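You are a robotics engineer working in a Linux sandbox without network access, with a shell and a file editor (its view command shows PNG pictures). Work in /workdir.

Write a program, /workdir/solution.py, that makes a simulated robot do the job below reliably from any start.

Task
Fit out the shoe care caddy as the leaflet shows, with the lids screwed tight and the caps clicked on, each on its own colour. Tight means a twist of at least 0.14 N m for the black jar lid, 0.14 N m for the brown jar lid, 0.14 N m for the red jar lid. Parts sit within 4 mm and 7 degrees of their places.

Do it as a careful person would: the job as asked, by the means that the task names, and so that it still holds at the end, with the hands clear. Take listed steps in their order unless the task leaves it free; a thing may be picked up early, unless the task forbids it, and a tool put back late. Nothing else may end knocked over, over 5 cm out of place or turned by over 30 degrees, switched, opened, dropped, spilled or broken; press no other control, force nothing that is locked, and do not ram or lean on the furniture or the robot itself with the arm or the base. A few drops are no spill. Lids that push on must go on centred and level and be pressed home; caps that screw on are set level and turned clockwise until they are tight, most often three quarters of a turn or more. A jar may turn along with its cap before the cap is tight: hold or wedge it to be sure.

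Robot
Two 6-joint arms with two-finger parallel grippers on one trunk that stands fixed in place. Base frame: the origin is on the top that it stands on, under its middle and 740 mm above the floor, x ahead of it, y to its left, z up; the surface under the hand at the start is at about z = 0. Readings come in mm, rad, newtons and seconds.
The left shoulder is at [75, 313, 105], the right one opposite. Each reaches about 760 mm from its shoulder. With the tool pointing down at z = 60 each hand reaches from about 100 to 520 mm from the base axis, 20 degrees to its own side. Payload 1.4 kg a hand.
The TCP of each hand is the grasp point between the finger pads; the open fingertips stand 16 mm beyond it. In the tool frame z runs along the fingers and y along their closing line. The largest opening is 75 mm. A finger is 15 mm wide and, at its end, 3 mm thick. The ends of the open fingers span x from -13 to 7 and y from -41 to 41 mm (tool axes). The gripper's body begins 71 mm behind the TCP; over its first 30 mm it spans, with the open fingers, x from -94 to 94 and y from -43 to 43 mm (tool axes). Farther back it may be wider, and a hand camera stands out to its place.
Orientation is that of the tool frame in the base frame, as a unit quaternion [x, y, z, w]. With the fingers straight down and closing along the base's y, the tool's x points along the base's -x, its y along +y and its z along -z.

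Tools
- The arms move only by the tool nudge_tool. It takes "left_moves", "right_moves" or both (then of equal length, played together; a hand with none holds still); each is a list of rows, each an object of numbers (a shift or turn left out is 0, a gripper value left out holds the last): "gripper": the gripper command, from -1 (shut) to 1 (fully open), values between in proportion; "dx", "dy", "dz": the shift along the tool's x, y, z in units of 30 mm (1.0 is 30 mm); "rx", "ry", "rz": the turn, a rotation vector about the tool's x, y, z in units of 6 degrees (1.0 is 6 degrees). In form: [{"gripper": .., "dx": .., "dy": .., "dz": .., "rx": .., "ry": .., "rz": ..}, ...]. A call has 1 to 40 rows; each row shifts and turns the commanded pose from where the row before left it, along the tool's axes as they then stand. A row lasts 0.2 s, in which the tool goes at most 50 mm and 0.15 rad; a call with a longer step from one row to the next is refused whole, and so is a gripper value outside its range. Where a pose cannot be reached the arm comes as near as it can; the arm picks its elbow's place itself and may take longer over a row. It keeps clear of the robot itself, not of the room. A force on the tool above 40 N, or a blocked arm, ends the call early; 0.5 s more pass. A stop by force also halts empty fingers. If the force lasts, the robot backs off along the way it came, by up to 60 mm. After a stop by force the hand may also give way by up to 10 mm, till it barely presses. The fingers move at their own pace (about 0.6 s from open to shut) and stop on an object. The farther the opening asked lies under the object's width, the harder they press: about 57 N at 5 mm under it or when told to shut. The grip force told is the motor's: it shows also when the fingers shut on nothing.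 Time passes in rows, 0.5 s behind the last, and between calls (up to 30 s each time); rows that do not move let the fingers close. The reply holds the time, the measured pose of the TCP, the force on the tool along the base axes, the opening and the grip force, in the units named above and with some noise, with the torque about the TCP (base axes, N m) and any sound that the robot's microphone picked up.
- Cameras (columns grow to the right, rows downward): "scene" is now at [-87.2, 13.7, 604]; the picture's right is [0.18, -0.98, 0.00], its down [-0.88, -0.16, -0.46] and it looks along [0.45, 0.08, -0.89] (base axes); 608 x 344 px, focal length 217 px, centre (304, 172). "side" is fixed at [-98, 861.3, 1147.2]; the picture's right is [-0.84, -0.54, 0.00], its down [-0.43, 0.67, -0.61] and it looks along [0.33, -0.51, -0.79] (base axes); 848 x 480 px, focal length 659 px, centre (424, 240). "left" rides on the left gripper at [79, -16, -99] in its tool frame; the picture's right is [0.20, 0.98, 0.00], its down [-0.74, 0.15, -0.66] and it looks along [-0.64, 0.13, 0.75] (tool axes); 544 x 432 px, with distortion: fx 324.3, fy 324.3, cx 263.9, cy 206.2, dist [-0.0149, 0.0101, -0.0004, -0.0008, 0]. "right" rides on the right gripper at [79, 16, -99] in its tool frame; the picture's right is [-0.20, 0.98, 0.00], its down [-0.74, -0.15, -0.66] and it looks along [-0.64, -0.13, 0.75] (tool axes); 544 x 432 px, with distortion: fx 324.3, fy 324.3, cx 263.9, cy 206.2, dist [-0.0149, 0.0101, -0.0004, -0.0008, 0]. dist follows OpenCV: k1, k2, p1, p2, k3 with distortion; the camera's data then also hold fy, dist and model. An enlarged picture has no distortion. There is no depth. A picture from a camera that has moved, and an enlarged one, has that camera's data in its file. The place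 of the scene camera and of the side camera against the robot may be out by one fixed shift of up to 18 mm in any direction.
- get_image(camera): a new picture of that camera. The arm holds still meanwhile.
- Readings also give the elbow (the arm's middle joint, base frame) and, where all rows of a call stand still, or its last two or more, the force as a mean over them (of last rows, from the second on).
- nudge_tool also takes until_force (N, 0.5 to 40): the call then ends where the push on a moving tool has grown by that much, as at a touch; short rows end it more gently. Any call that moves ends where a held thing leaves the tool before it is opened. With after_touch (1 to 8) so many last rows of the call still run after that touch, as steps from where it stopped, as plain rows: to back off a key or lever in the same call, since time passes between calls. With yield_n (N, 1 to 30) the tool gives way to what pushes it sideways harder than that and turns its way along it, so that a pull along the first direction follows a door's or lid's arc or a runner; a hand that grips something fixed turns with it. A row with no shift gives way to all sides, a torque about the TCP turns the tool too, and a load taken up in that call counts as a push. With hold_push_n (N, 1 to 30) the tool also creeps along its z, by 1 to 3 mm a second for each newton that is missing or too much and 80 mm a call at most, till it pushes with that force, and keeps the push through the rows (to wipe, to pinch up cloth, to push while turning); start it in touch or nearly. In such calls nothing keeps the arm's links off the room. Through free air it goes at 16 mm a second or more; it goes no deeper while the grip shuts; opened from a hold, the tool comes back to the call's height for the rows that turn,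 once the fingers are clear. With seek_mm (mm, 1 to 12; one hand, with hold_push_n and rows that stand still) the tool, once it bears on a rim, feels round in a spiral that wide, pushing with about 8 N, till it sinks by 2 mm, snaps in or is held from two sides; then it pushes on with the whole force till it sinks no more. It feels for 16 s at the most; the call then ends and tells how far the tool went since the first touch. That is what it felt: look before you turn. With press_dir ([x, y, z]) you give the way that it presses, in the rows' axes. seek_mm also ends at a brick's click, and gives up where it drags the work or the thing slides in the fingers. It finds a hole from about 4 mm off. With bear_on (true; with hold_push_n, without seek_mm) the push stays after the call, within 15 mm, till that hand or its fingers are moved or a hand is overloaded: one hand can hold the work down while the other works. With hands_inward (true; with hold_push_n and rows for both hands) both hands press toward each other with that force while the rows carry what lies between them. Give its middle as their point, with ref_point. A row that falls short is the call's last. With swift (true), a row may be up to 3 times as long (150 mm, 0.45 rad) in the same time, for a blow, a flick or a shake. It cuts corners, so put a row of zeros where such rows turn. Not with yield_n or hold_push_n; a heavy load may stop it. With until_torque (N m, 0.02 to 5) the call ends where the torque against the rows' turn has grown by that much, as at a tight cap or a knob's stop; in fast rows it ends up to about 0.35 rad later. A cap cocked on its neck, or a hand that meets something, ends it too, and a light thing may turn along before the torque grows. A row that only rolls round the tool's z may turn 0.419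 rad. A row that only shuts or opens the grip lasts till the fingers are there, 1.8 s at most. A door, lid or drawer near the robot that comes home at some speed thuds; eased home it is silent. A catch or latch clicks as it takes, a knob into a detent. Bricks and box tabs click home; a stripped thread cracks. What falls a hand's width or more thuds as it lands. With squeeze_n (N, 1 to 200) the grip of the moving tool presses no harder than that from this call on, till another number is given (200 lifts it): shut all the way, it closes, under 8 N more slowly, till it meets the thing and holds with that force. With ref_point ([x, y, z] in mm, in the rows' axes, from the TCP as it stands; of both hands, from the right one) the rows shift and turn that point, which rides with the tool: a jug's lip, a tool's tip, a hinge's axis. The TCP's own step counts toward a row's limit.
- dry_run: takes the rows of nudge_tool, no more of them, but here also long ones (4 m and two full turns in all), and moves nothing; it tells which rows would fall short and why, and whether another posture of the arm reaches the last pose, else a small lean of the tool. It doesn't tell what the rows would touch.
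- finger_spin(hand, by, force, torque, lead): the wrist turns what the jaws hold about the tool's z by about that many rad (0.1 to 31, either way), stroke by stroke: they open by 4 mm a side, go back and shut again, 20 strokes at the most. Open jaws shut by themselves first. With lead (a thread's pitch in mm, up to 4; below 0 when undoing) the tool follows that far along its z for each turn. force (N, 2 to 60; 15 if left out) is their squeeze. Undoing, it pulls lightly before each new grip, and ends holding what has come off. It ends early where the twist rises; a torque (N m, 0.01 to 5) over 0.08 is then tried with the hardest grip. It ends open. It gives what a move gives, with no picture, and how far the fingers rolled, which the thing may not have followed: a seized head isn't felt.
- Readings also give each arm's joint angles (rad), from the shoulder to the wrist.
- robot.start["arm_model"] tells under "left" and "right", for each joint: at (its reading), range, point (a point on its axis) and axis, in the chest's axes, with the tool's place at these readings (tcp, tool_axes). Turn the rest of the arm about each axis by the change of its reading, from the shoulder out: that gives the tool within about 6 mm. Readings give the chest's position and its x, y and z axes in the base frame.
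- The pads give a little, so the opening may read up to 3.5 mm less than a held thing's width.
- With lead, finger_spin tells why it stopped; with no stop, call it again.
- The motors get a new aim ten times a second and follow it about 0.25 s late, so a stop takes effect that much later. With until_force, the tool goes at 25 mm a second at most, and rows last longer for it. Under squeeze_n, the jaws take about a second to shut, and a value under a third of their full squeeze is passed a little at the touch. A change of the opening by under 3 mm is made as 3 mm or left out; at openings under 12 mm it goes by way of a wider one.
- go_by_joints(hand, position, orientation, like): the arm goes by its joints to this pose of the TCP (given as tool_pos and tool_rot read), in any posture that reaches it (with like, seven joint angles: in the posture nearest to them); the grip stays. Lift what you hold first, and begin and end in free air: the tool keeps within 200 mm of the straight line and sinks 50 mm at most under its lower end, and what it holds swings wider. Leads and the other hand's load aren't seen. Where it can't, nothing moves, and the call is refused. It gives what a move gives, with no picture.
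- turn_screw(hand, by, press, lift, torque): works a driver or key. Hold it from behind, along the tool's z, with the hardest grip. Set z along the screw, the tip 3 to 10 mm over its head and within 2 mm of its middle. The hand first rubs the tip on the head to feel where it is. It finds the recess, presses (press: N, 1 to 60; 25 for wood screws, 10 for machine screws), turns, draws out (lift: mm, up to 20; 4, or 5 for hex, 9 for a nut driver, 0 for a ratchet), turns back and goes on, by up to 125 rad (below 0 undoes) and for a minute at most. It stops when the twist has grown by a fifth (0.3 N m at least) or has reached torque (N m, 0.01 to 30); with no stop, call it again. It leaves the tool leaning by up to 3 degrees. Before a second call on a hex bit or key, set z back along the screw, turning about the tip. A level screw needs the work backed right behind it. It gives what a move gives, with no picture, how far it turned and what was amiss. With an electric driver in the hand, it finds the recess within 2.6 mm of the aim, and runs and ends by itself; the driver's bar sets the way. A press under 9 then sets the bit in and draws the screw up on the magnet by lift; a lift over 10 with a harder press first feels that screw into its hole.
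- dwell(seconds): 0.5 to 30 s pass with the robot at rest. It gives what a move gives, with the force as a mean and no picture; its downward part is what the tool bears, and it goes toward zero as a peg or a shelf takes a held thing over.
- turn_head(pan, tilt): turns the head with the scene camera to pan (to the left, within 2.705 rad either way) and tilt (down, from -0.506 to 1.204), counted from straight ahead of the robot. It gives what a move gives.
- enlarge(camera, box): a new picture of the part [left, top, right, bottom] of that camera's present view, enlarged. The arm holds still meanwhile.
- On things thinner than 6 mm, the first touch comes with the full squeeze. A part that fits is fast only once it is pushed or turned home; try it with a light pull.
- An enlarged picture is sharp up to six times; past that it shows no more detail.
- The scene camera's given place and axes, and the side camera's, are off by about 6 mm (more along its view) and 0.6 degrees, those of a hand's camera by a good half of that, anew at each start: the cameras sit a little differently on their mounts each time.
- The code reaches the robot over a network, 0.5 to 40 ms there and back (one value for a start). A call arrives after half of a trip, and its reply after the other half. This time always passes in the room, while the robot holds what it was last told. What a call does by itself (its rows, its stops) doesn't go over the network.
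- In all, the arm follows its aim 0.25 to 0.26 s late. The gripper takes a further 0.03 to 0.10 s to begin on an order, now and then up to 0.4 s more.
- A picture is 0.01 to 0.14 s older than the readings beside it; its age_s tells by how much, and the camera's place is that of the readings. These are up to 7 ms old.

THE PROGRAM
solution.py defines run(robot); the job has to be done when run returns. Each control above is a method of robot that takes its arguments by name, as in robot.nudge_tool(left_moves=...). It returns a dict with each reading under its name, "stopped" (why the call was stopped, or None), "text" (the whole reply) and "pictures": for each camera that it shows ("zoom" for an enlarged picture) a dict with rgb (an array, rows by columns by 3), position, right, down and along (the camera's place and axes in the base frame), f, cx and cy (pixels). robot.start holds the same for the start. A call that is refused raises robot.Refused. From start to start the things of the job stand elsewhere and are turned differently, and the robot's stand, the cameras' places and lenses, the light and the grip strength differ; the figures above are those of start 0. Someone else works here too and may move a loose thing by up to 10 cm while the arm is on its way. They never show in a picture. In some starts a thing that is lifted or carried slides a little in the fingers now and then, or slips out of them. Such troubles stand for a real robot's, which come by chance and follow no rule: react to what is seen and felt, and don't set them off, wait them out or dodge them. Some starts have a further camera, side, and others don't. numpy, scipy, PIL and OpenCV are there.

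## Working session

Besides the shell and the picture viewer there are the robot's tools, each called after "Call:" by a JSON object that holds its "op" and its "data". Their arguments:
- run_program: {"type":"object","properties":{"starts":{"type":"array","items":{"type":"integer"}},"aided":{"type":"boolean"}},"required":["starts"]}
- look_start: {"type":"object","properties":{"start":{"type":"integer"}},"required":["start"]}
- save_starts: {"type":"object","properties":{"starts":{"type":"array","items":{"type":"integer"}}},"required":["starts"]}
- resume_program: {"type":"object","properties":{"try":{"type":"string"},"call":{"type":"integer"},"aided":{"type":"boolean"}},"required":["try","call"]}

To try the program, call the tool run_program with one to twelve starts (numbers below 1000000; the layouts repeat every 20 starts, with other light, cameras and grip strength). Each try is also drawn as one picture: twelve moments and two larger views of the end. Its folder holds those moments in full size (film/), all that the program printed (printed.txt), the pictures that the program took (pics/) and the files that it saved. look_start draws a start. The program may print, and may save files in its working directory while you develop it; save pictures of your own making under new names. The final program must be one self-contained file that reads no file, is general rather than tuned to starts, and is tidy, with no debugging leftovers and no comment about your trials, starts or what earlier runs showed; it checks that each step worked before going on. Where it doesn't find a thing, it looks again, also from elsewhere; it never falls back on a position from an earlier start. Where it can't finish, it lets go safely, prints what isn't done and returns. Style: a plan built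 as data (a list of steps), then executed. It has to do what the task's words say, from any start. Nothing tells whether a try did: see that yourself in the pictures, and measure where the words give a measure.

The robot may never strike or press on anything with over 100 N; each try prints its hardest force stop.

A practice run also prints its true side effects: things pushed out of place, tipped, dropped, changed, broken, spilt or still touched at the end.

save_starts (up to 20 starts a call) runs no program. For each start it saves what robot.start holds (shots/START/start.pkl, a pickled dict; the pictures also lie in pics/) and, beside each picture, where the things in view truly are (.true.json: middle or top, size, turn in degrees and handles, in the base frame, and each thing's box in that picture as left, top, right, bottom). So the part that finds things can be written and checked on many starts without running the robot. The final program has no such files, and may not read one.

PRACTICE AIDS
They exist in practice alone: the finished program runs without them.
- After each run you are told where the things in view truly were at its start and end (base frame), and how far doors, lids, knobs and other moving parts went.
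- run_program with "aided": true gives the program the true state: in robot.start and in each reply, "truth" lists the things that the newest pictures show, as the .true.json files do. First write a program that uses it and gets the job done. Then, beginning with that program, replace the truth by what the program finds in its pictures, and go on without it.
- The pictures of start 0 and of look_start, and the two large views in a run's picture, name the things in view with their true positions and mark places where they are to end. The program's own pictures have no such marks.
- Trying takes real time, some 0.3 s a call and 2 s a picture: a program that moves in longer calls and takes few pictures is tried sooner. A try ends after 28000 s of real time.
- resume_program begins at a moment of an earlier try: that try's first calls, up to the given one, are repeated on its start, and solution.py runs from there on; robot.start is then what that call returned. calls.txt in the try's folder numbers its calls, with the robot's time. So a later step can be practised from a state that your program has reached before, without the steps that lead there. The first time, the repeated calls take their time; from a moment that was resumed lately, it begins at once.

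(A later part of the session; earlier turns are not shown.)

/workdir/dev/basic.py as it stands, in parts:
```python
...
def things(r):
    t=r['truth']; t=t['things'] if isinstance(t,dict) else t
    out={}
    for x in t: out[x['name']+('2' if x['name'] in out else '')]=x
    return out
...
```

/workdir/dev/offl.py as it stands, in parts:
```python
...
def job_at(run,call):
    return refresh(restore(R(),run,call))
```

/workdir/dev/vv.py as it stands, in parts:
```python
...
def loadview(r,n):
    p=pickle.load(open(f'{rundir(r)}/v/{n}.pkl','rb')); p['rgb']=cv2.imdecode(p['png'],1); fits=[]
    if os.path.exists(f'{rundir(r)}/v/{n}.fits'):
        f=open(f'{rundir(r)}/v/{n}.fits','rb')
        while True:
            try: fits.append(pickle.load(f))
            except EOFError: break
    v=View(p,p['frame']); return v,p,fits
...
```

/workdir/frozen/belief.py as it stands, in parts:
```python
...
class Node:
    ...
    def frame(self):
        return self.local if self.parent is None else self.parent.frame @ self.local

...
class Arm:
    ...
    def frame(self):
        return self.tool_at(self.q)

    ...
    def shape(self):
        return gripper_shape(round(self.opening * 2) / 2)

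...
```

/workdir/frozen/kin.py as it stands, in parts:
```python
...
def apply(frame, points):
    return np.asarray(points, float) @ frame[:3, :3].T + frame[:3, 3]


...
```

```bash
cd /workdir/dev; cat handling.py; cat devlog.py lg freeze
```

```text
from survey import *

# ---------------------------------------------------------------- handling

WIDE, NARROW = 6.0, 3.5  # the gap between each open finger and a part that it takes, or lets go
SNAP = 1.6  # how far a cap goes down as it clicks
TIGHT = 0.14  # N m
THREAD, RUN = deg(450), 3.7  # how far a lid turns on its thread, and how far it goes down


class Handler(Survey):
    """Takes parts and brings them to where they go, under the eyes of the cameras."""

    # ---- planning

    def spots(self, part):
        """Free places on the table where a part can be stood for a new grasp, the handiest first."""
        places = np.array([(x, y, 20.0) for x in range(150, 500, 25) for y in range(-400, 250, 25)])
        room = np.full(len(places), 70.0)
        for shape, frame in [*self.bodies(part, self.things["mat"], *self.arms), (STAND, np.eye(4))]:
            for z in (4, 20, 45):
                room = np.minimum(room, shape.distance(apply(inv(frame), places * [1, 1, 0] + z * UP)))
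        reach = np.array([np.hypot(places[:, 0] - 60, places[:, 1] - 300 * side) for side in SIDE.values()])
        costs = np.abs(reach - 340).max(0) - 3 * room
        found, (level, margin) = [], self.terrain(places)
        for k in np.argsort(costs):
            if room[k] > part.kind.width / 2 + (30 if level[k] else 18) and margin[k] > part.kind.width / 2 + 3:
                rest = pose([*places[k, :2], level[k]])
                found += [rest] if all(gap(rest, other)[0] > 70 for other in found) else []
        return found[:7]

    def seat_site(self, part):
        base = self.things[part.step.base]
        return Site(base, base.frame @ part.seat, part.kind.depth + 14, NARROW, 30 if part.kind is CAP else 15)

    def standing_sites(self, part):
        if part.step.racked:
            rack = self.things["rack"]
            return [Site(rack, rack.frame @ pose([*part.step.racked, MAT_TOP]), part.kind.depth + 14, WIDE)]
        return [Site(None, rest, 15, WIDE) for rest in self.spots(part)]

    def table_sites(self, part, turns):
        """Places on the table for a part that is turned in one of these ways."""
        rests = [part.resting(spot[:2, 3], turn, spot[2, 3]) for spot in self.spots(part)[:4] for turn in turns]
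        bodies = self.bodies(part, *self.arms)
        return [Site(None, rest, 15, WIDE) for rest in rests if np.ptp(self.terrain(apply(rest, part.skin))[0]) == 0
                and clearances(part.balls(shifted(rest, 12 * UP)), bodies).min() > 10]

    def next_leg(self, part):
        """The carry to make now: to the part's seat, or to a place from where that is easier."""
        goal, standing, legs = self.seat_site(part), self.standing_sites(part), None
        for room in (2.0, -1.0):
            planner = Planner(part, self.bodies(part, *self.arms), room)
            start = Site(part.parent, part.frame, planner.rise(), WIDE)
            legs = planner.journey(self.arms, start, goal, [])
            if not legs or legs[0].cost > 16 and not part.parent:
                legs = planner.journey(self.arms, start, goal, [standing], legs[0].cost - 10 if legs else np.inf) or legs
            if not legs and part.kind.round and part.frame[2, 2] < 0.7:
                lying = self.table_sites(part, LYING[::3])
                legs = (planner.journey(self.arms, start, goal, [lying])
                        or planner.journey(self.arms, start, goal, [lying, standing]))
            if legs:
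                leg = legs[0]
                leg.seat = leg.target.tool @ inv(leg.source.tool) @ part.frame
                leg.seat = leg.seat if leg.base is None else inv(leg.base.frame) @ leg.seat
                log('leg', part.name, leg.arm.hand, 'to', leg.base and leg.base.name, 'costs', [round(l.cost, 1) for l in legs], 'hold', inv(leg.hold)[:3, 3], inv(leg.hold)[:3, 2])  # dev
                return leg
        raise Trouble(f"the {part.name} can't be reached")

    def leg_in_hand(self, part, aside):
        """The carry for a part that is held: to its seat or, with aside, only to a place of rest."""
        arm, sites = part.parent, [self.seat_site(part)] * (not aside) + self.standing_sites(part)
        sites += self.table_sites(part, [*LYING[::3], UPSIDE_DOWN]) if part.kind.round else []
        for room, site in product((2.0, -1.0), sites):
            stance = Planner(part, self.bodies(part, *self.arms), room).stance(arm, part.local, site)
            if stance:
                seat = stance.rest if site.base is None else inv(site.base.frame) @ stance.rest
                return Leg(arm, part.local, None, stance, stance.cost, site.base, seat)
        raise Trouble(f"there is no place to put the {part.name}")

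    # ---- taking and bringing

    def reach(self, part, leg):
        """Put the open fingers round a part."""
        arm, source = leg.arm, leg.source
        grasp, back = inv(part.frame) @ source.tool, inv(source.tool) @ source.back
        ground = part.parent or self.ground_near(part.frame[:2, 3])
        things = [thing for thing in (ground.parent, ground, part) if thing]
        near = [other for other in self.loose() if other.known and 0 < gap(other.frame, part.frame)[0] < 130]
        self.go_alone(arm, arm.joints_for(source.back), min(part.kind.width + 2 * WIDE, 75))
        for thing, fit in zip(things + near, self.look(arm, *things, *near)):
            if not fit.good and (thing is part or thing in near and fit.count > 80 and fit.share < 0.3):
                raise Trouble(f"the {thing.name} is not where it was")
        if gap(arm.frame, part.frame @ grasp @ back)[0] > 2.5:
            self.glide(arm, part.frame @ grasp @ back)
        self.glide(arm, part.frame @ grasp, pace=8)
        fit = self.look(arm, *things)[-1]
        if fit.count > 30 and fit.share < 0.4:
            raise Trouble(f"the {part.name} is not between the fingers")
        if gap(arm.frame, part.frame @ grasp)[0] > 1.5:
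            self.glide(arm, part.frame @ grasp)

    def take(self, part, leg):
        arm, source = leg.arm, leg.source
        self.reach(part, leg)
        self.grip(arm, 0, squeeze_n=200)
        if not part.fills(arm.opening):
            raise Trouble(f"the fingers missed the {part.name}")
        self.clasp(arm, part)
        self.glide(arm, shifted(arm.frame, source.lifted[:3, 3] - source.tool[:3, 3]), pace=6)
        self.look(arm, part)

    def clasp(self, arm, part):
        """The fingers have shut on a part, which centres it between them."""
        local = inv(arm.frame) @ part.frame
        axis = 2 if part.kind.round else 1
        wanted = unit(local[:3, axis] * ([1, 0, 1] if part.kind.round else [0, 1, 0]))
        local = pose(PAD) @ pose(rotation=expm(np.cross(local[:3, axis], wanted))) @ pose(-PAD) @ local
        local[1, 3] = 0
        pads = adjoint(inv(local) @ pose(PAD))
        part.put(local, pads @ spread_of([1, 0.3, 1], [0.8, 1.5, 0.8]) @ pads.T + spread_of(0.01, 0.001), arm)
        arm.load, part.guesses = part, [(0.0, np.eye(4))]

    def seat_of(self, leg):
        return leg.seat if leg.base is None else leg.base.frame @ leg.seat

    def over(self, leg, height, turn=0.0):
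        """The tool's pose that holds the part this far over its seat, and turned so far clockwise."""
        hold = leg.arm.load.local if leg.arm.load else leg.hold
        return shifted(self.seat_of(leg), height * UP) @ pose([leg.shift, 0, 0], rot("z", -turn)) @ inv(hold)

    def height(self, leg):
        return leg.arm.load.frame[2, 3] - self.seat_of(leg)[2, 3]

    def approach(self, leg):
        """Joint angles that lead down to just over the seat."""
        arm, part = leg.arm, leg.arm.load
        q = inverse(arm.hand, self.aim(arm, self.over(leg, part.kind.depth + 10)))
        return Planner(part, self.bodies(arm, part)).ladder(arm, q, arm.opening, (part, part.local))[0][3::-1]

    def bring(self, part, leg):
        """Carry the part to its seat, and have a look from well above."""
        self.travel(leg.arm, self.approach(leg)[0])
        part.loosen(self.doubt(part) / 30)
        fit = self.look(leg.arm, *self.surroundings(leg))[0]
        if leg.base and fit.count > 100 and not fit.good:
            raise Trouble(f"the {self.surroundings(leg)[0].name} is not where it was")
        self.follow(leg.arm, self.approach(leg)[-3:], pace=15)

    def surroundings(self, leg):
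        if isinstance(leg.base, Part):
            return [self.things["caddy"], leg.arm.load, leg.base]
        return [leg.base or self.ground_near(leg.seat[:2, 3]), leg.arm.load]

    def line_up(self, part, leg):
        """Set the part right over its seat, as the hand's camera and the head see it."""
        things = self.surroundings(leg)
        fits = self.look(leg.arm, *things)
        view = self.head_view(part.frame[:3, 3], 1000 if part.kind.round else 800)
        if not ([self.confirm(view, thing) for thing in things][0].good or fits[0].good):
            raise Trouble(f"the {things[0].name} is not where it was")
        log('rel', twist_of(self.seat_of(leg), part.frame) * [1, 1, 1, 57, 57, 57], 'sd', np.sqrt(np.diag(self.belief.relative(leg.base or self.head, part)[2]))[:3])  # dev
        self.glide(leg.arm, self.over(leg, part.kind.depth + 3), pace=4)

    def lower(self, leg, height, pace=2.5, **options):
        self.glide(leg.arm, self.over(leg, height), pace, touch=True, **options)
        log('lower', round(height, 1), twist_of(self.seat_of(leg), leg.arm.load.frame) * [1, 1, 1, 57, 57, 57])  # dev
        return self.height(leg)

    def caught(self, part):
        """The end of a held plate that bears on something: 1 or -1 along its x, 0 for neither."""
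        moment = part.parent.moment @ part.frame[:3, 1]
        return -np.sign(moment) if part.kind in (DIVIDER, PANEL) and abs(moment) > 0.19 else 0

    def sink(self, part, leg):
        """Lower the part bit by bit; False if it comes to bear before it is home."""
        top = min(self.height(leg), part.kind.depth) - 6
        return all(self.lower(leg, height) < max(height + 5, 2.5) and not (height > 30 and self.caught(part))
                   for height in np.linspace(top, -3, int(top / 10) + 2))

    def feel(self, part, leg):
        """Feel round for the opening from its rim; True if the part has dropped in."""
        arm, before = leg.arm, self.height(leg)
        self.nudge(arm, [arm.aimed] * 2, hold_push_n=8, seek_mm=6, press_dir=(-arm.frame[2, :3]).tolist())
        if self.height(leg) > before - 3:
            return False
        local = inv(leg.base.frame) @ part.frame
        self.belief.absorb(leg.base, part, pose([*leg.seat[:2, 3], local[2, 3]], local[:3, :3]),
                           np.diag([2.0, 2.0, 0, 0, 0, 0]), with_prior=False)
        return True

    def insert(self, part, leg):
        for attempt in range(5):
            self.line_up(part, leg)
            home = self.sink(part, leg)
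            if not home and self.caught(part):
                leg.shift -= 1.4 * self.caught(part)
            elif not home and (part.kind.round or attempt):
                home = self.feel(part, leg) and self.sink(part, leg)
            if home:
                self.lower(leg, 0)
                return
            self.glide(leg.arm, self.over(leg, part.kind.depth + 8), pace=4)
            part.loosen(self.doubt(part) / 30)
        raise Trouble(f"the {part.name} doesn't go in")

    def set_down(self, leg):
        """Lower the part till it stands on the table."""
        self.lower(leg, 4, pace=6)
        for height in (0, -3, -6):
            self.lower(leg, height)
            if leg.arm.force[2] > 3:
                break
        self.lower(leg, self.height(leg) + 0.5)

    def bear(self, leg, *strain, pace=20):
        """Go over to another turn, push and correction of the push."""
        def place(share):
            turn, force, correction = (a + share * (b - a) for a, b in zip(leg.strain, strain))
            tool = self.over(leg, 0, turn)
            q, push = inverse(arm.hand, self.aim(arm, tool)), bearing(tool, force) + correction
            return forward(arm.hand, strained(arm.hand, q, self.seat_of(leg)[:3, 3], push))

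        arm = leg.arm
        stopped = self.nudge(arm, eased(place, pace), touch=True)["stopped"]
        leg.strain = strain
        if stopped:
            raise Trouble(f"the {arm.hand} hand was stopped as it pushed: {stopped}")

    def press(self, leg, force):
        """Bear on the seat till the readings show about this force."""
        turn, _, correction = leg.strain
        way = bearing(self.over(leg, 0, turn), 1.0)
        self.bear(leg, turn, min(force, 24), correction)
        for _ in range(5):
            missing = force * way - leg.arm.force
            if np.linalg.norm(missing) < 3:
                break
            step = 0.8 * missing * min(1, 10 / np.linalg.norm(missing))
            self.bear(leg, turn, force, leg.strain[2] + step - (force - leg.strain[1]) * way)

    def click(self, cap, leg, snaps):
        """Push a cap on, harder and harder, till it is heard to snap."""
        for force in range(14, 48, 5):
            if self.snaps > snaps or np.linalg.norm(leg.arm.force) > 32:
                break
            self.bear(leg, 0.0, force, 0.0)
        self.bear(leg, 0.0, 0.0, 0.0)
        if self.snaps == snaps:
            raise Trouble(f"the {cap.name} doesn't click")
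        leg.seat[2, 3] -= SNAP

    def release(self, part, leg):
        arm, arm.load = leg.arm, None
        self.grip(arm, max(part.kind.width + 2 * NARROW, 13))
        part.put(leg.seat, part.spread([0.5, 0.5, 0.3], 0.5), leg.base)
        self.things["caddy"].loosen(spread_of([2, 2, 0], [0, 0, 1]))
        self.glide(arm, arm.frame @ inv(leg.target.tool) @ leg.target.back, pace=8)
        self.verify(part, arm, leg.seat)

    def verify(self, part, arm, seat):
        """See from the hand and from the head that a part sits where it was put."""
        ground, fits = self.ground_near(part.frame[:2, 3]), []
        for view in (self.hand_view(arm), self.head_view(part.frame[:3, 3], 900)):
            self.confirm(view, ground)
            fits.append(self.confirm(view, part))
        shift, turn = gap(seat, part.local)
        log('seated', part.name, twist_of(seat, part.local) * [1, 1, 1, 57, 57, 57], [(round(f.share, 2), f.count) for f in fits], truth_of(part.step.colour or part.name.split()[-1]))  # dev
        if max(fit.share for fit in fits) < 0.33 and sum(fit.count for fit in fits) > 60:
            part.ride(None, part.spread(1, 1))
            raise Trouble(f"the {part.name} is not where it was put")
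        if part.parent and (shift > 4 or turn > deg(7)):
            part.ride(None, part.spread(1, 1))
            raise Trouble(f"the {part.name} sits askew")

    # ---- screwing

    def turning_leg(self, lid, room=2.0):
        """The grasp to turn a lid by."""
        planner, legs = Planner(lid, self.bodies(lid, *self.arms), room), []
        for tilt in range(-20, 51, 5):
            hold = inv(pose([0, 0, 10.5 if room > 1 else 12.5], tool_axes(0, deg(tilt))) @ pose(-PAD))
            for arm in self.arms:
                stance = planner.turning_stance(arm, hold, replace(self.seat_site(lid), rise=5, push=45))
                if stance:
                    legs.append(Leg(arm, hold, stance, stance, stance.cost + ((tilt - 15) / 22) ** 2, lid.parent,
                                    inv(lid.parent.frame) @ stance.rest))
        if not legs and room > -1:
            return self.turning_leg(lid, room - 1.5)
        if not legs:
            raise Trouble(f"there is no room to turn the {lid.name}")
        return min(legs, key=lambda leg: leg.cost)

    def stroke(self, leg, force):
        """Grip the lid, turn it under a push, let go and turn back; gives the twist reached."""
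        arm, sweep = leg.arm, leg.target.sweep
        self.grip(arm, 0, squeeze_n=200)
        if not leg.arm.opening > LID.width - 4:
            raise Trouble("the fingers missed the lid")
        self.press(leg, force)
        self.bear(leg, sweep, *leg.strain[1:], pace=25)
        twist = arm.moment[2] + np.cross(arm.frame[:3, 3] - self.seat_of(leg)[:3, 3], arm.force)[2] / 1000
        self.bear(leg, sweep, 0.0, 0.0)
        self.grip(arm, LID.width + 2 * NARROW)
        self.bear(leg, 0.0, 0.0, 0.0, pace=40)
        return twist

    def screw(self, lid):
        """Run the lid down under a light push.  Then tighten it under a hard one, which keeps the jar from turning."""
        leg, caddy = self.turning_leg(lid), self.things["caddy"]
        log('turning', leg.arm.hand, 'cost %.1f' % leg.cost, 'sweep %.0f' % np.degrees(leg.target.sweep), inv(leg.hold)[:3, 2])  # dev
        self.reach(lid, leg)
        turned, proofs = 0.0, 0
        while proofs < 2 or turned < THREAD + deg(70):
            if turned > 2 * THREAD:
                raise Trouble(f"the {lid.name} doesn't get tight")
            turned += leg.target.sweep
            twist = self.stroke(leg, np.interp(turned - THREAD, deg([-130, -50, 100, 250]), [10, 28, 30, 33]))
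            proofs += turned > THREAD and twist > 1.1 * TIGHT
            leg.seat[2, 3] = lid.seat[2, 3] - RUN * min(turned / THREAD, 1)
            lid.put(leg.seat.copy(), lid.spread([0.5, 0.5, 0.8], 0.5), leg.base)
            caddy.loosen(spread_of([1, 1, 0], [0, 0, 0.3]))
            fit = self.look(leg.arm, caddy, lid)[0]
            if fit.count > 100 and not fit.good:
                raise Trouble("the caddy has moved")
            log('stroke %.0f' % np.degrees(turned), 'twist %.2f' % twist, 'F', leg.strain, lid.local[:3, 3], truth_of(lid.step.colour))  # dev
        self.glide(leg.arm, leg.arm.frame @ inv(leg.target.tool) @ leg.target.back, pace=8)
        lid.put(shifted(leg.seat, RUN / 2 * UP), lid.spread([0.4, 0.4, 2.5], 1), leg.base)
        self.verify(lid, leg.arm, leg.seat)
import os, pickle, time, cv2, numpy as np
from vision import *
np.set_printoptions(precision=2,suppress=True,linewidth=200)
class D: f=None; views=0; calls=0; clock=0; t0=time.time(); on=True; truth=None
def log(*a):
    if not D.on: return
    if D.f is None: D.f=open('log.txt','a')
    print(*a,file=D.f,flush=True)
def log_call(rig,control,args,r):
    D.clock=r['clock']
    if not D.on: return
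    hs=[h for h in SIDE if h+'_moves' in args or args.get('hand')==h]
    opt={k:v for k,v in args.items() if not k.endswith('_moves')}
    for a in rig.arms:
        if a.hand in hs:
            rows=args.get(a.hand+'_moves',[]); g=[x['gripper'] for x in rows if 'gripper' in x]
            extra=[l for l in r['text'].split('\n') if l.strip() and not any(l.startswith(p) for p in('clock','left_','right_','chest','head','left joints','right joints','truth'))]
            log(f"#{D.calls} t={r['clock']:.1f} {a.hand[0]} {control[:5]} n={len(rows)} {opt or ''} {'g=%.1f'%(37.5*(1+g[0])) if g else ''} tool={a.frame[:3,3]} F={a.force} M={a.moment} w={a.opening} ff={r[a.hand+'_finger_force']}",r['stopped'] or '',' | '.join(extra)[:400])
def log_view(rig,view,picture):
    D.views+=1; view.number=D.views
    if not D.on: return
    os.makedirs('v',exist_ok=True)
    p={k:v for k,v in picture.items() if k!='rgb'}; p['png']=cv2.imencode('.png',picture['rgb'])[1]
    p['frame']=view.frame; p['things']={n:t.frame for n,t in rig.things.items() if t.known}
    p['arms']={a.hand:(a.frame,a.opening,a.reading) for a in rig.arms}
    p['truth']=D.truth
    pickle.dump(p,open(f'v/{D.views}.pkl','wb'))
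    log(f"view {D.views} #{D.calls} cam={view.frame[:3,3]} f={view.f:.0f} cpu={time.process_time():.0f} wall={time.time()-D.t0:.0f}")
def log_fit(rig,view,thing,fit,blur,spread):
    if not D.on: return
    t=twist_of(thing.frame,fit.frame); name=getattr(thing,'name',None) or thing.hand
    log(f"   fit v{view.number} {name}: share {fit.share:.2f} n {fit.count} blur {blur:.1f} d {t[:3]} {np.degrees(t[3:])} chi {np.sqrt(t@np.linalg.solve(spread,t)):.1f}")
    with open(f'v/{view.number}.fits','ab') as f: pickle.dump((name,inv(view.frame)@fit.frame,fit.share,fit.count,inv(view.frame)@thing.frame),f)
class Counted:
    """Counts the calls, as calls.txt does."""
    def __init__(s,robot): s._r=robot; s.start=robot.start; s.Refused=getattr(robot,'Refused',Exception)
    def __getattr__(s,n):
        f=getattr(s._r,n)
        def g(**k):
            D.calls+=1
            r=f(**k)
            if r.get('truth'): D.truth=r['truth']
            return r
        return g
def checkpoint(job,tag):
    if not D.on: return
    os.makedirs('ck',exist_ok=True)
    robot=job.robot; job.robot=None
    pickle.dump((job,D.calls,D.views),open(f'ck/{D.calls}.pkl','wb')); job.robot=robot
    log(f'=== checkpoint {D.calls} {tag}')
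def restore(robot,run,call):
    import glob
    job,D.calls,D.views=pickle.load(open(f'/workdir/runs/{run}/ck/{call}.pkl','rb'))
    job.robot=Counted(robot)
    return job
def refresh(job):
    import survey,belief,parts
    S={n:s for n,s,*_ in survey.FURNISHINGS}
    for n,t in job.things.items():
        if n in S: t.shape=S[n]
    for st in parts.PLAN:
        new=parts.Part(belief.Belief(),st); t=job.things[st.name]
        for k,v in new.__dict__.items():
            if k in('shape','step','kind','seat','skin') or k not in t.__dict__: setattr(t,k,v)
    for t in job.things.values(): t.__dict__.setdefault('done',False)
    new=type(job)(job.robot)
    for k,v in new.__dict__.items():
        if k not in job.__dict__: setattr(job,k,v)
    for a,b in zip(job.arms,new.arms):
        for k,v in b.__dict__.items():
            if k not in a.__dict__: setattr(a,k,v)
    return job
def log_truth(*names):
    if not D.truth: return
    T=D.truth['things'] if isinstance(D.truth,dict) else D.truth
    log('   truth',[{k:v for k,v in t.items() if k not in('box','size')} for t in T if any(n in t['name'] for n in names)])
def log_spring(arm,poses):
    if D.on and poses and np.linalg.norm(arm.force)+10*np.linalg.norm(arm.moment)>4:
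        with open('spring.pkl','ab') as f: pickle.dump((arm.hand,inverse(arm.hand,poses[-1]),arm.q,arm.force,arm.moment),f)
def truth_of(key):
    if not D.truth: return ''
    T=D.truth['things'] if isinstance(D.truth,dict) else D.truth
    return ' '.join(f"{t['centre']} y{t['yaw']:.0f} t{t['tilt']}" for t in T if key in t['name'] and 'daub' not in t['name'])
#!/bin/bash
# lg run [from-pattern] : compact log
f=/workdir/runs/$1/log.txt
sed -n "/${2:-.}/,\$p" $f | sed -E 's/ +/ /g; s/\[ /[/g; s/ \]/]/g; s/ cpu=[0-9]+ wall=[0-9]+//; s/ nudge//' | cut -c1-${W:-190}
#!/bin/bash
rm -rf /workdir/frozen; mkdir /workdir/frozen; cd /workdir/dev
cp kin.py solid.py vision.py models.py belief.py parts.py planning.py rig.py survey.py handling.py job.py devlog.py /workdir/frozen/
sed 's#/workdir/dev#/workdir/frozen#' stub.txt > /workdir/solution.py
```

```bash
cd /workdir/dev; cat vv.py crop.py offl.py ed.py; W=170 ./lg 039_start4 "done white bottle" | head -90
```

```text
"""vv.py run views cols scale [crop] : overlay logged views (last good fit per thing, else belief)"""
from dbg import *
from survey import *
import glob
D.on=False
def shapes():
    S={n:s for n,s,*_ in FURNISHINGS}; b=Belief()
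    for s in PLAN: S[s.name]=Part(b,s).shape
    return S
def rundir(r): return sorted(glob.glob(f'/workdir/runs/{r}*'),key=len)[0]
def loadview(r,n):
    p=pickle.load(open(f'{rundir(r)}/v/{n}.pkl','rb')); p['rgb']=cv2.imdecode(p['png'],1); fits=[]
    if os.path.exists(f'{rundir(r)}/v/{n}.fits'):
        f=open(f'{rundir(r)}/v/{n}.fits','rb')
        while True:
            try: fits.append(pickle.load(f))
            except EOFError: break
    v=View(p,p['frame']); return v,p,fits
def show(r,n,scale,crop=None,raw=False):
    v,p,fits=loadview(r,n); S=shapes()
    B={k:(S[k],f) for k,f in p['things'].items()}
    for h,(f,o,_) in p['arms'].items(): B[h]=(gripper_shape(round(o)),f); S[h]=B[h][0]
    best={}
    for name,rel,sh,cnt,prior in fits:
        if cnt and sh>=best.get(name,0)-0.02: best[name]=sh; B[name]=(S[name],v.frame@rel)
    names=list(B); balance(v,list(B.values()))
    return overlay(v,list(B.values()),draw=[] if raw else [names.index(k) for k in best],scale=scale,crop=crop)
if __name__=='__main__':
    a=sys.argv; ns=eval(a[2]); crop=eval(a[5]) if len(a)>5 else None
    montage([show(a[1],abs(n),float(a[4]),crop,n<0) for n in ns],int(a[3]),labels=ns)
"""crop.py run "[views]" name [mm] [cols]: raw crops around a thing, with the overlay below"""
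from vv import *
def crops(r,ns,name,mm=35,size=260):
    out=[];out2=[]
    for n in ns:
        v,p,fits=loadview(r,n); S=shapes()
        fr=p['things'].get(name); best=0
        for nm,rel,sh,cnt,prior in fits:
            if nm==name and cnt and sh>=best-0.02: best=sh; fr=v.frame@rel
        c=apply(fr,S[name].middle); px=v.project(c); half=mm*v.f/np.linalg.norm(c-v.frame[:3,3]); k=size/2/half
        M=np.array([[k,0,size/2-k*px[0]],[0,k,size/2-k*px[1]]])
        im=cv2.warpAffine(v.rgb,M,(size,size),flags=cv2.INTER_CUBIC); out.append(im)
        B={k_:(S[k_],f) for k_,f in p['things'].items() if k_!=name}
        for h,(f,o,_) in p['arms'].items(): B[h]=(gripper_shape(round(o)),f)
        balance(v,list(B.values())); im=im.copy()
        e=expected_edges(v,S[name],fr,list(B.values()))
        if len(e[0]):
            found,q,_=find_edges(v,fr,e,2)
            for pp,ff,qq in zip(v.project(apply(fr,e[0])),found,q):
                cv2.circle(im,tuple(np.round((M@[*pp,1])*16).astype(int)),20,(0,255,0) if qq>0 and abs(ff)<1.2 else (0,160,255) if qq>0 else (255,0,255),-1,cv2.LINE_AA,4)
        out2.append(im)
    return out,out2
if __name__=='__main__':
    a=sys.argv; ns=eval(a[2]); o,o2=crops(a[1],ns,a[3],float(a[4]) if len(a)>4 else 35)
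    montage(o+o2,len(ns),labels=ns+ns)
from vv import *
from job import *
import devlog
class R:
    def __init__(s,st=12): s.start=pickle.load(open(f'/workdir/shots/{st}/start.pkl','rb'))
def job_at(run,call):
    return refresh(restore(R(),run,call))
def sub(path,old,new,cnt=1):
    s=open(path).read(); assert old in s,(path,old); open(path,'w').write(s.replace(old,new) if cnt==0 else s.replace(old,new,cnt))
def between(path,a,b,new):
    s=open(path).read(); i=s.index(a); j=len(s) if b is None else s.index(b,i); open(path,'w').write(s[:i]+new+s[j:])
=== checkpoint 557 done white bottle
leg blue bottle right to None costs [np.float64(9.4), np.float64(7.2)] hold [-7.53 0. 41.64] [0.98 0. 0.17]
#558 t=998.8 r n=18 g=42.0 tool=[499.31 -301.55 65.32] F=[2.2 -0.1 0.7] M=[0.02 0.02 -0.01] w=41.8 ff=0.1 
view 151 #559 cam=[404.19 -285.94 152.07] f=324
 fit v151 mat: share 0.89 n 9 blur 2.2 d [-2.48 -0.26 -0.37] [0.02 0.11 -0.] chi 1.9
 fit v151 blue bottle: share 0.53 n 98 blur 2.8 d [-1.86 -1.76 -2.64] [0.27 0.63 0.01] chi 3.2
 fit v151 blue bottle: share 0.44 n 94 blur 13.0 d [-5.46 -0.43 -7.48] [0.05 2.15 0.] chi 1.6
#560 t=999.7 r n=1 tool=[497.9 -301.33 66.42] F=[1.7 0.2 0.] M=[-0.03 0.06 0.04] w=41.8 ff=0.0 
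#561 t=1001.9 r n=8 tool=[506.45 -301. 23.52] F=[0.7 0.7 0.1] M=[0.04 0.01 -0.01] w=41.8 ff=0.0 
view 152 #562 cam=[410.78 -284.97 109.6] f=324
 fit v152 mat: share 0.62 n 16 blur 1.3 d [-1.8 -0.18 -0.86] [-0.04 -0.1 0.06] chi 2.2
 fit v152 mat: share 0.87 n 15 blur 13.1 d [-2.72 1.62 -0.04] [-0. -0. 0.36] chi 0.5
 fit v152 blue bottle: share 0.35 n 95 blur 2.0 d [-1.96 -1.35 -0.93] [-0.09 -0.07 0.13] chi 3.3
 fit v152 blue bottle: share 0.32 n 88 blur 15.9 d [-2.44 -0.37 -7.54] [0.01 0.89 0.] chi 1.4
TROUBLE blue bottle the blue bottle is not between the fingers
=== checkpoint 562 trouble
#563 t=1002.9 l n=1 tool=[22.06 682.89 233.93] F=[0.2 0.2 0.] M=[0. 0. -0.01] w=58.6 ff=0.0 
#564 t=1003.6 r n=1 tool=[507.22 -301.2 23.95] F=[-0.9 -0.8 -0.1] M=[0.02 -0.01 0.02] w=41.8 ff=0.0 
#565 t=1009.5 r n=26 tool=[30.85 -691.33 235.3] F=[-0.1 2.3 -1.9] M=[-0.04 -0.01 -0.02] w=41.8 ff=0.1 
view 153 #566 cam=[-91.84 7.41 622.7] f=222
view 154 #567 cam=[-91.84 7.41 622.7] f=600
 fit v154 caddy: share 0.78 n 1718 blur 0.2 d [0.14 -0.05 -0.08] [0.01 0.01 -0.01] chi 1.3
view 155 #568 cam=[-91.83 7.4 622.69] f=600
 fit v155 rack: share 0.90 n 791 blur 0.2 d [-0.1 0.11 -0.21] [-0.02 -0.04 0.] chi 1.0
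view 156 #569 cam=[-91.86 7.33 622.66] f=600
 fit v156 mat: share 0.77 n 286 blur 0.2 d [-0.15 0.35 0.26] [-0.08 -0.03 -0.11] chi 1.8
view 157 #570 cam=[-91.84 7.19 622.66] f=800
 fit v157 blue bottle: share 0.87 n 114 blur 0.2 d [0.01 -0. -0.16] [-0. -0.03 0.] chi 0.5
view 158 #571 cam=[-91.84 7.18 622.66] f=800
 fit v158 white cap: share 0.95 n 73 blur 0.5 d [0.2 0.14 -0.3] [0.01 -0.48 0.] chi 1.1
view 159 #572 cam=[-91.75 7.2 622.72] f=800
 fit v159 blue cap: share 0.95 n 123 blur 0.2 d [0.12 0.19 0.04] [-0.01 -0. 0.01] chi 1.1
leg blue bottle right to None costs [np.float64(8.9), np.float64(7.1)] hold [-7.53 0. 56.64] [0.98 0. 0.17]
#573 t=1042.2 r n=24 g=42.0 tool=[511.37 -301.06 66.34] F=[2. 0.4 0.5] M=[0. 0.01 -0.01] w=41.8 ff=0.1 
view 160 #574 cam=[416.47 -284.85 153.23] f=324
 fit v160 blue bottle: share 0.51 n 91 blur 3.0 d [-1.44 -0.95 -1.55] [0.16 0.45 -0.02] chi 2.1
 fit v160 blue bottle: share 0.44 n 86 blur 13.8 d [-4.6 -0.55 -5.32] [0.05 1.47 -0.] chi 1.3
#575 t=1044.6 r n=8 tool=[519.05 -302.09 24.96] F=[-0.1 0.1 0.3] M=[0.01 0.01 0.] w=41.8 ff=0.1 
view 161 #576 cam=[423.45 -286.08 111.12] f=324
 fit v161 blue bottle: share 0.34 n 95 blur 2.1 d [0.52 -0.3 -0.54] [-0.02 0.08 -0.05] chi 1.2
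 fit v161 blue bottle: share 0.34 n 86 blur 17.5 d [0.87 -0.47 -8.09] [0.01 -1.19 -0.] chi 1.5
TROUBLE blue bottle the blue bottle is not between the fingers
=== checkpoint 576 trouble
#577 t=1045.5 l n=1 tool=[22.3 682.83 233.9] F=[0.5 0.4 1.1] M=[0.01 -0.01 0.01] w=58.6 ff=0.1 
#578 t=1046.3 r n=1 tool=[519.05 -301.99 25.16] F=[-0.4 0.2 -0.1] M=[0. -0.01 -0.02] w=41.8 ff=0.0 
#579 t=1052.2 r n=27 tool=[30.9 -690.63 232.79] F=[0.5 -1. 1.9] M=[0. 0.04 -0.02] w=41.8 ff=0.1 
view 162 #580 cam=[-91.89 7.24 622.73] f=222
view 163 #581 cam=[-91.89 7.24 622.73] f=600
 fit v163 caddy: share 0.78 n 1719 blur 0.1 d [0.02 -0.01 -0.09] [0.01 0.01 -0.] chi 0.8
view 164 #582 cam=[-91.88 7.24 622.74] f=600
 fit v164 rack: share 0.89 n 791 blur 0.1 d [-0.07 0.09 -0.18] [-0.02 -0.03 -0.] chi 0.9
view 165 #583 cam=[-91.91 7.19 622.72] f=600
 fit v165 mat: share 0.79 n 283 blur 0.2 d [-0.14 0.1 0.19] [-0.05 -0.02 -0.06] chi 1.3
view 166 #584 cam=[-91.89 7.1 622.69] f=800
 fit v166 blue bottle: share 0.78 n 111 blur 0.2 d [0.04 -0.02 -0.01] [-0. -0.03 0.] chi 0.3
view 167 #585 cam=[-91.89 7.11 622.7] f=800
 fit v167 white cap: share 0.97 n 73 blur 0.2 d [-0.01 0.03 -0.07] [0. -0.1 0.] chi 0.4
view 168 #586 cam=[-91.87 7.1 622.7] f=800
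 fit v168 blue cap: share 0.96 n 123 blur 0.1 d [0. 0. 0.02] [-0. 0. 0.] chi 0.1
#587 t=1058.0 r n=21 tool=[386.19 -339. 160.38] F=[2. 0.3 0.8] M=[-0.01 0. 0.02] w=41.8 ff=0.0 
view 169 #588 cam=[299.2 -381.02 246.91] f=324
 fit v169 mat: share 0.83 n 81 blur 1.9 d [1.69 -0.36 -4.6] [-0.79 -0.08 -0.08] chi 3.9
 fit v169 blue bottle: share 0.22 n 94 blur 0.4 d [-0.16 -0.23 -0.01] [0.06 -0.07 0.02] chi 0.8
 fit v169 blue bottle: share 0.83 n 82 blur 6.0 d [-4.93 0.08 -2.4] [-0.01 0.18 -0.01] chi 1.3
 fit v169 blue bottle: share 0.81 n 82 blur 6.1 d [-0.15 0.34 -0.02] [-0.06 0.02 -0.04] chi 0.4
 fit v169 blue bottle: share 0.64 n 102 blur 8.9 d [5.23 0.14 -4.99] [-3.14 2.14 0.02] chi 2.2
 fit v169 blue bottle: share 0.65 n 109 blur 9.4 d [0.58 0.93 -3.46] [-0.53 -1.2 0.04] chi 1.1
 opinion blue bottle [(0.51, 0.57, array([-0., 1., 0.])), (0.35, 0.31, array([0.05, 1. , 0.06]))]
 fit v169 blue bottle: share 0.82 n 84 blur 6.1 d [-0.01 0.38 -0.04] [-0.06 -0.01 -0.05] chi 0.5
leg blue bottle right to None costs [np.float64(11.0), np.float64(8.2)] hold [-7.53 0. 56.64] [0.98 0. 0.17]
#589 t=1087.6 r n=10 g=42.0 tool=[510.95 -304.53 64.37] F=[2.4 0.2 1.5] M=[-0.01 0.01 0.04] w=41.8 ff=0.2 
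view 170 #590 cam=[415.84 -288.48 151.09] f=324
 fit v170 blue bottle: share 0.44 n 89 blur 2.8 d [1.97 -0.41 -0.27] [0.03 0.1 0.05] chi 1.7
 fit v170 blue bottle: share 0.47 n 86 blur 13.9 d [1.43 -0.43 -3.65] [0.01 1.48 0.01] chi 0.8
TROUBLE blue bottle the blue bottle is not where it was
=== checkpoint 590 trouble
#591 t=1088.6 l n=1 tool=[22.05 682.83 233.9] F=[-0.3 -0.2 0.1] M=[0. 0.01 -0.04] w=58.6 ff=0.1 
#592 t=1089.3 r n=1 tool=[512. -305.29 65.79] F=[-2.4 1.3 -1.6] M=[-0.01 0.02 0.01] w=41.8 ff=0.1 
#593 t=1095.2 r n=24 tool=[29.23 -690.64 235.38] F=[-0.2 2.9 -1.3] M=[-0.04 0.01 -0.04] w=41.8 ff=0.1 
view 171 #594 cam=[-91.62 7.03 622.75] f=222
view 172 #595 cam=[-91.62 7.03 622.75] f=600
 fit v172 caddy: share 0.78 n 1718 blur 0.1 d [0.01 0. -0.09] [0. 0.01 -0.01] chi 0.8
view 173 #596 cam=[-91.61 7.03 622.75] f=600
 fit v173 rack: share 0.89 n 790 blur 0.1 d [-0.06 0.07 -0.16] [-0.02 -0.02 0.] chi 0.8
view 174 #597 cam=[-91.64 6.99 622.73] f=600
 fit v174 mat: share 0.79 n 282 blur 0.1 d [-0.09 0.03 0.13] [-0.03 -0.02 -0.04] chi 1.1
view 175 #598 cam=[-91.62 6.94 622.72] f=800
 fit v175 blue bottle: share 0.34 n 100 blur 0.5 d [0.63 -0.43 0.56] [0.03 0.24 0.01] chi 2.0
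 fit v175 blue bottle: share 0.76 n 110 blur 6.1 d [5.15 -0.02 2.08] [0. -0.55 0.] chi 0.9
view 176 #599 cam=[-91.62 6.94 622.72] f=800
```

```bash
cd /workdir/dev; export OMP_NUM_THREADS=1; python crop.py 039_start4 "[151,152,157,169,170]" "blue bottle" 70
```

```text
(no output)
```

View /workdir/pics/m.png

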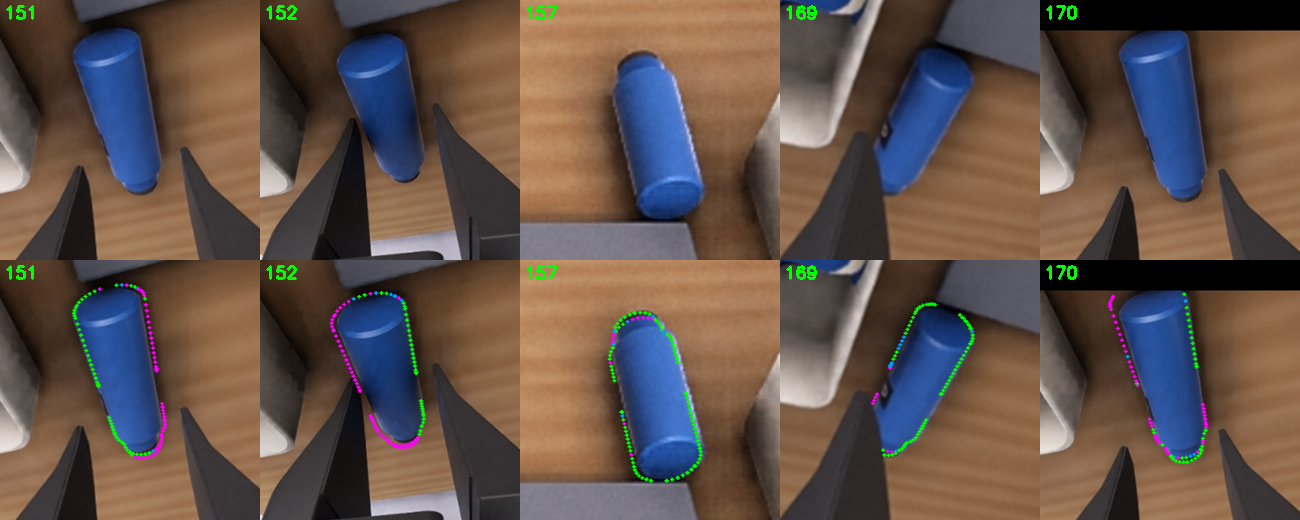

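```bash
cd /workdir/dev; export OMP_NUM_THREADS=1; cat > r1.py <<'E'
from offl import *
import sys
run=sys.argv[1]
for ck in eval(sys.argv[2]):
    j=job_at(run,ck)
    print('ck',ck)
    for a in j.arms:
        sd=np.sqrt(np.diag(j.belief.cover)[a.slot])
        print(a.hand,np.degrees(a.errors[:9]),a.errors[9:12],'sd',np.degrees(sd[:9]),'cam',a.camera.local[:3,3],np.sqrt(np.diag(j.belief.cover)[a.camera.slot])[:3])
    print('head',j.head.frame[:3,3],np.sqrt(np.diag(j.belief.cover)[j.head.slot])[:3])
    for n in sys.argv[3].split(','):
        t=j.things[n]; print(n,apply(t.frame,t.shape.middle),t.frame[:3,2],np.sqrt(np.diag(j.belief.cover)[t.slot]))
v,p,f=loadview(run,int(sys.argv[4]))
T=p['truth']; T=T['things'] if isinstance(T,dict) else T
for t in T: print({k:v for k,v in t.items() if k not in('box',)})
E
ls ../runs/039_start4/ck | sort -n | tr '\n' ' '; python r1.py 039_start4 "[557,562,590]" "blue bottle,mat,caddy" 153 | cut -c1-250
```

```text
33.pkl 59.pkl 84.pkl 113.pkl 134.pkl 155.pkl 177.pkl 275.pkl 414.pkl 535.pkl 557.pkl 562.pkl 576.pkl 590.pkl 607.pkl 624.pkl 638.pkl 655.pkl ck 557
left [ 0.64 -0.39 -1.53  3.12  0.06  0.88  0.56  1.99  0.34] [-0.07  0.    0.11] sd [0.1  0.18 0.61 0.1  0.06 0.14 0.1  0.58 0.29] cam [ 78.37 -14.95 -95.29] [0.28 0.13 0.17]
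right [ 0.43 -1.04 -0.45  2.08 -0.06 -0.76  1.35  0.61 -0.14] [-0.99  0.68  0.15] sd [0.09 0.32 0.82 0.23 0.13 0.22 0.15 0.71 0.51] cam [  78.98   14.69 -101.79] [0.47 0.24 0.2 ]
head [-91.48   7.17 622.65] [0.63 0.75 0.37]
blue bottle [ 512.38 -301.43   15.1 ] [ 1.   -0.02  0.  ] [0.81 0.28 1.01 0.   0.01 0.  ]
mat [ 337.8  -194.21    3.38] [0. 0. 1.] [0.77 0.59 0.13 0.   0.   0.  ]
caddy [268.39 137.81  24.9 ] [0. 0. 1.] [0.5  0.5  0.16 0.   0.   0.  ]
ck 562
left [ 0.57 -0.39 -1.54  3.13  0.06  0.87  0.56  1.99  0.34] [-0.08  0.01  0.11] sd [0.09 0.18 0.61 0.1  0.06 0.14 0.1  0.58 0.29] cam [ 78.37 -14.94 -95.29] [0.28 0.13 0.17]
right [ 0.45 -1.08 -0.41  1.96 -0.12 -0.9   1.33  0.64  0.11] [-1.8   0.82 -1.02] sd [0.09 0.31 0.81 0.23 0.13 0.21 0.15 0.71 0.5 ] cam [  79.02   14.63 -101.79] [0.47 0.24 0.2 ]
head [-91.84   7.41 622.7 ] [0.61 0.72 0.34]
blue bottle [ 511.41 -301.91   15.09] [ 1.   -0.02 -0.  ] [0.73 0.27 0.86 0.   0.   0.  ]
mat [ 337.15 -194.52    3.37] [0. 0. 1.] [0.68 0.55 0.13 0.   0.   0.  ]
caddy [268.14 137.59  24.93] [0. 0. 1.] [0.48 0.47 0.16 0.   0.   0.  ]
ck 590
left [ 0.58 -0.38 -1.54  3.13  0.05  0.87  0.55  1.99  0.36] [-0.07  0.    0.11] sd [0.08 0.18 0.6  0.1  0.06 0.13 0.1  0.58 0.29] cam [ 78.38 -14.94 -95.29] [0.28 0.13 0.17]
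right [ 0.43 -1.05 -0.61  2.04 -0.06 -0.94  1.33  0.76  0.08] [ 0.41 -0.32 -1.04] sd [0.08 0.3  0.8  0.22 0.13 0.21 0.14 0.7  0.48] cam [  79.08   14.58 -101.77] [0.47 0.23 0.2 ]
head [-91.62   7.03 622.75] [0.53 0.65 0.3 ]
blue bottle [ 508.65 -306.46   15.14] [ 1.   -0.01  0.  ] [0.74 0.3  0.89 0.   0.01 0.  ]
mat [ 337.12 -194.16    3.36] [0. 0. 1.] [0.56 0.48 0.12 0.   0.   0.  ]
caddy [268.   137.58  24.91] [0. 0. 1.] [0.44 0.42 0.15 0.   0.   0.  ]
{'name': 'shoe care caddy', 'centre': [281.0, 136.0, 25.0], 'size': [300.0, 190.0, 50.0], 'yaw': 176.0, 'tilt': 0, 'foot_top_z': [0.0, 50.0]}
{'name': 'slotted divider', 'centre': [328.0, 132.0, 29.0], 'size': [172.0, 6.0, 42.0], 'yaw': -94.0, 'tilt': 0, 'foot_top_z': [8.0, 50.0]}
{'name': 'slotted divider', 'centre': [234.0, 139.0, 29.0], 'size': [172.0, 6.0, 42.0], 'yaw': 86.0, 'tilt': 0, 'foot_top_z': [8.0, 50.0]}
{'name': 'handle panel', 'centre': [282.0, 136.0, 66.0], 'size': [282.0, 6.0, 116.0], 'yaw': 176.0, 'tilt': 0, 'foot_top_z': [8.0, 124.0]}
{'name': 'black dauber', 'centre': [265.0, 468.0, 64.0], 'size': [27.0, 27.0, 112.0], 'yaw': -90.0, 'tilt': 0, 'foot_top_z': [8.0, 120.0]}
{'name': 'brown dauber', 'centre': [265.0, 398.0, 64.0], 'size': [27.0, 27.0, 112.0], 'yaw': -90.0, 'tilt': 0, 'foot_top_z': [8.0, 120.0]}
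{'name': 'red dauber', 'centre': [265.0, 538.0, 64.0], 'size': [27.0, 27.0, 112.0], 'yaw': -90.0, 'tilt': 0, 'foot_top_z': [8.0, 120.0]}
{'name': 'shoe horn', 'centre': [265.0, 333.0, 64.0], 'size': [36.0, 4.0, 112.0], 'yaw': -90.0, 'tilt': 0, 'foot_top_z': [8.0, 120.0]}
{'name': 'black polish jar', 'centre': [378.0, 173.0, 31.0], 'size': [50.0, 50.0, 46.0], 'yaw': 88.0, 'tilt': 0, 'foot_top_z': [8.0, 54.0]}
{'name': 'brown polish jar', 'centre': [283.0, 180.0, 31.0], 'size': [50.0, 50.0, 46.0], 'yaw': 122.0, 'tilt': 0, 'foot_top_z': [8.0, 54.0]}
{'name': 'red polish jar', 'centre': [189.0, 188.0, 31.0], 'size': [50.0, 50.0, 46.0], 'yaw': -83.0, 'tilt': 0, 'foot_top_z': [8.0, 54.0]}
{'name': 'white cleaner bottle', 'centre': [354.0, 81.0, 55.0], 'size': [30.0, 30.0, 94.0], 'yaw': -20.0, 'tilt': 0, 'foot_top_z': [8.0, 102.0]}
{'name': 'blue gloss bottle', 'centre': [521.0, -307.0, 15.0], 'size': [30.0, 30.0, 94.0], 'yaw': 89.0, 'tilt': 90, 'foot_top_z': [-6.0, 36.0]}
{'name': 'black jar lid', 'centre': [378.0, 173.0, 50.0], 'size': [52.0, 52.0, 15.0], 'yaw': -169.0, 'tilt': 0, 'foot_top_z': [42.0, 57.0]}
{'name': 'brown jar lid', 'centre': [283.0, 180.0, 50.0], 'size': [52.0, 52.0, 15.0], 'yaw': 136.0, 'tilt': 0, 'foot_top_z': [42.0, 57.0]}
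{'name': 'red jar lid', 'centre': [189.0, 188.0, 50.0], 'size': [52.0, 52.0, 15.0], 'yaw': -102.0, 'tilt': 0, 'foot_top_z': [42.0, 57.0]}
```

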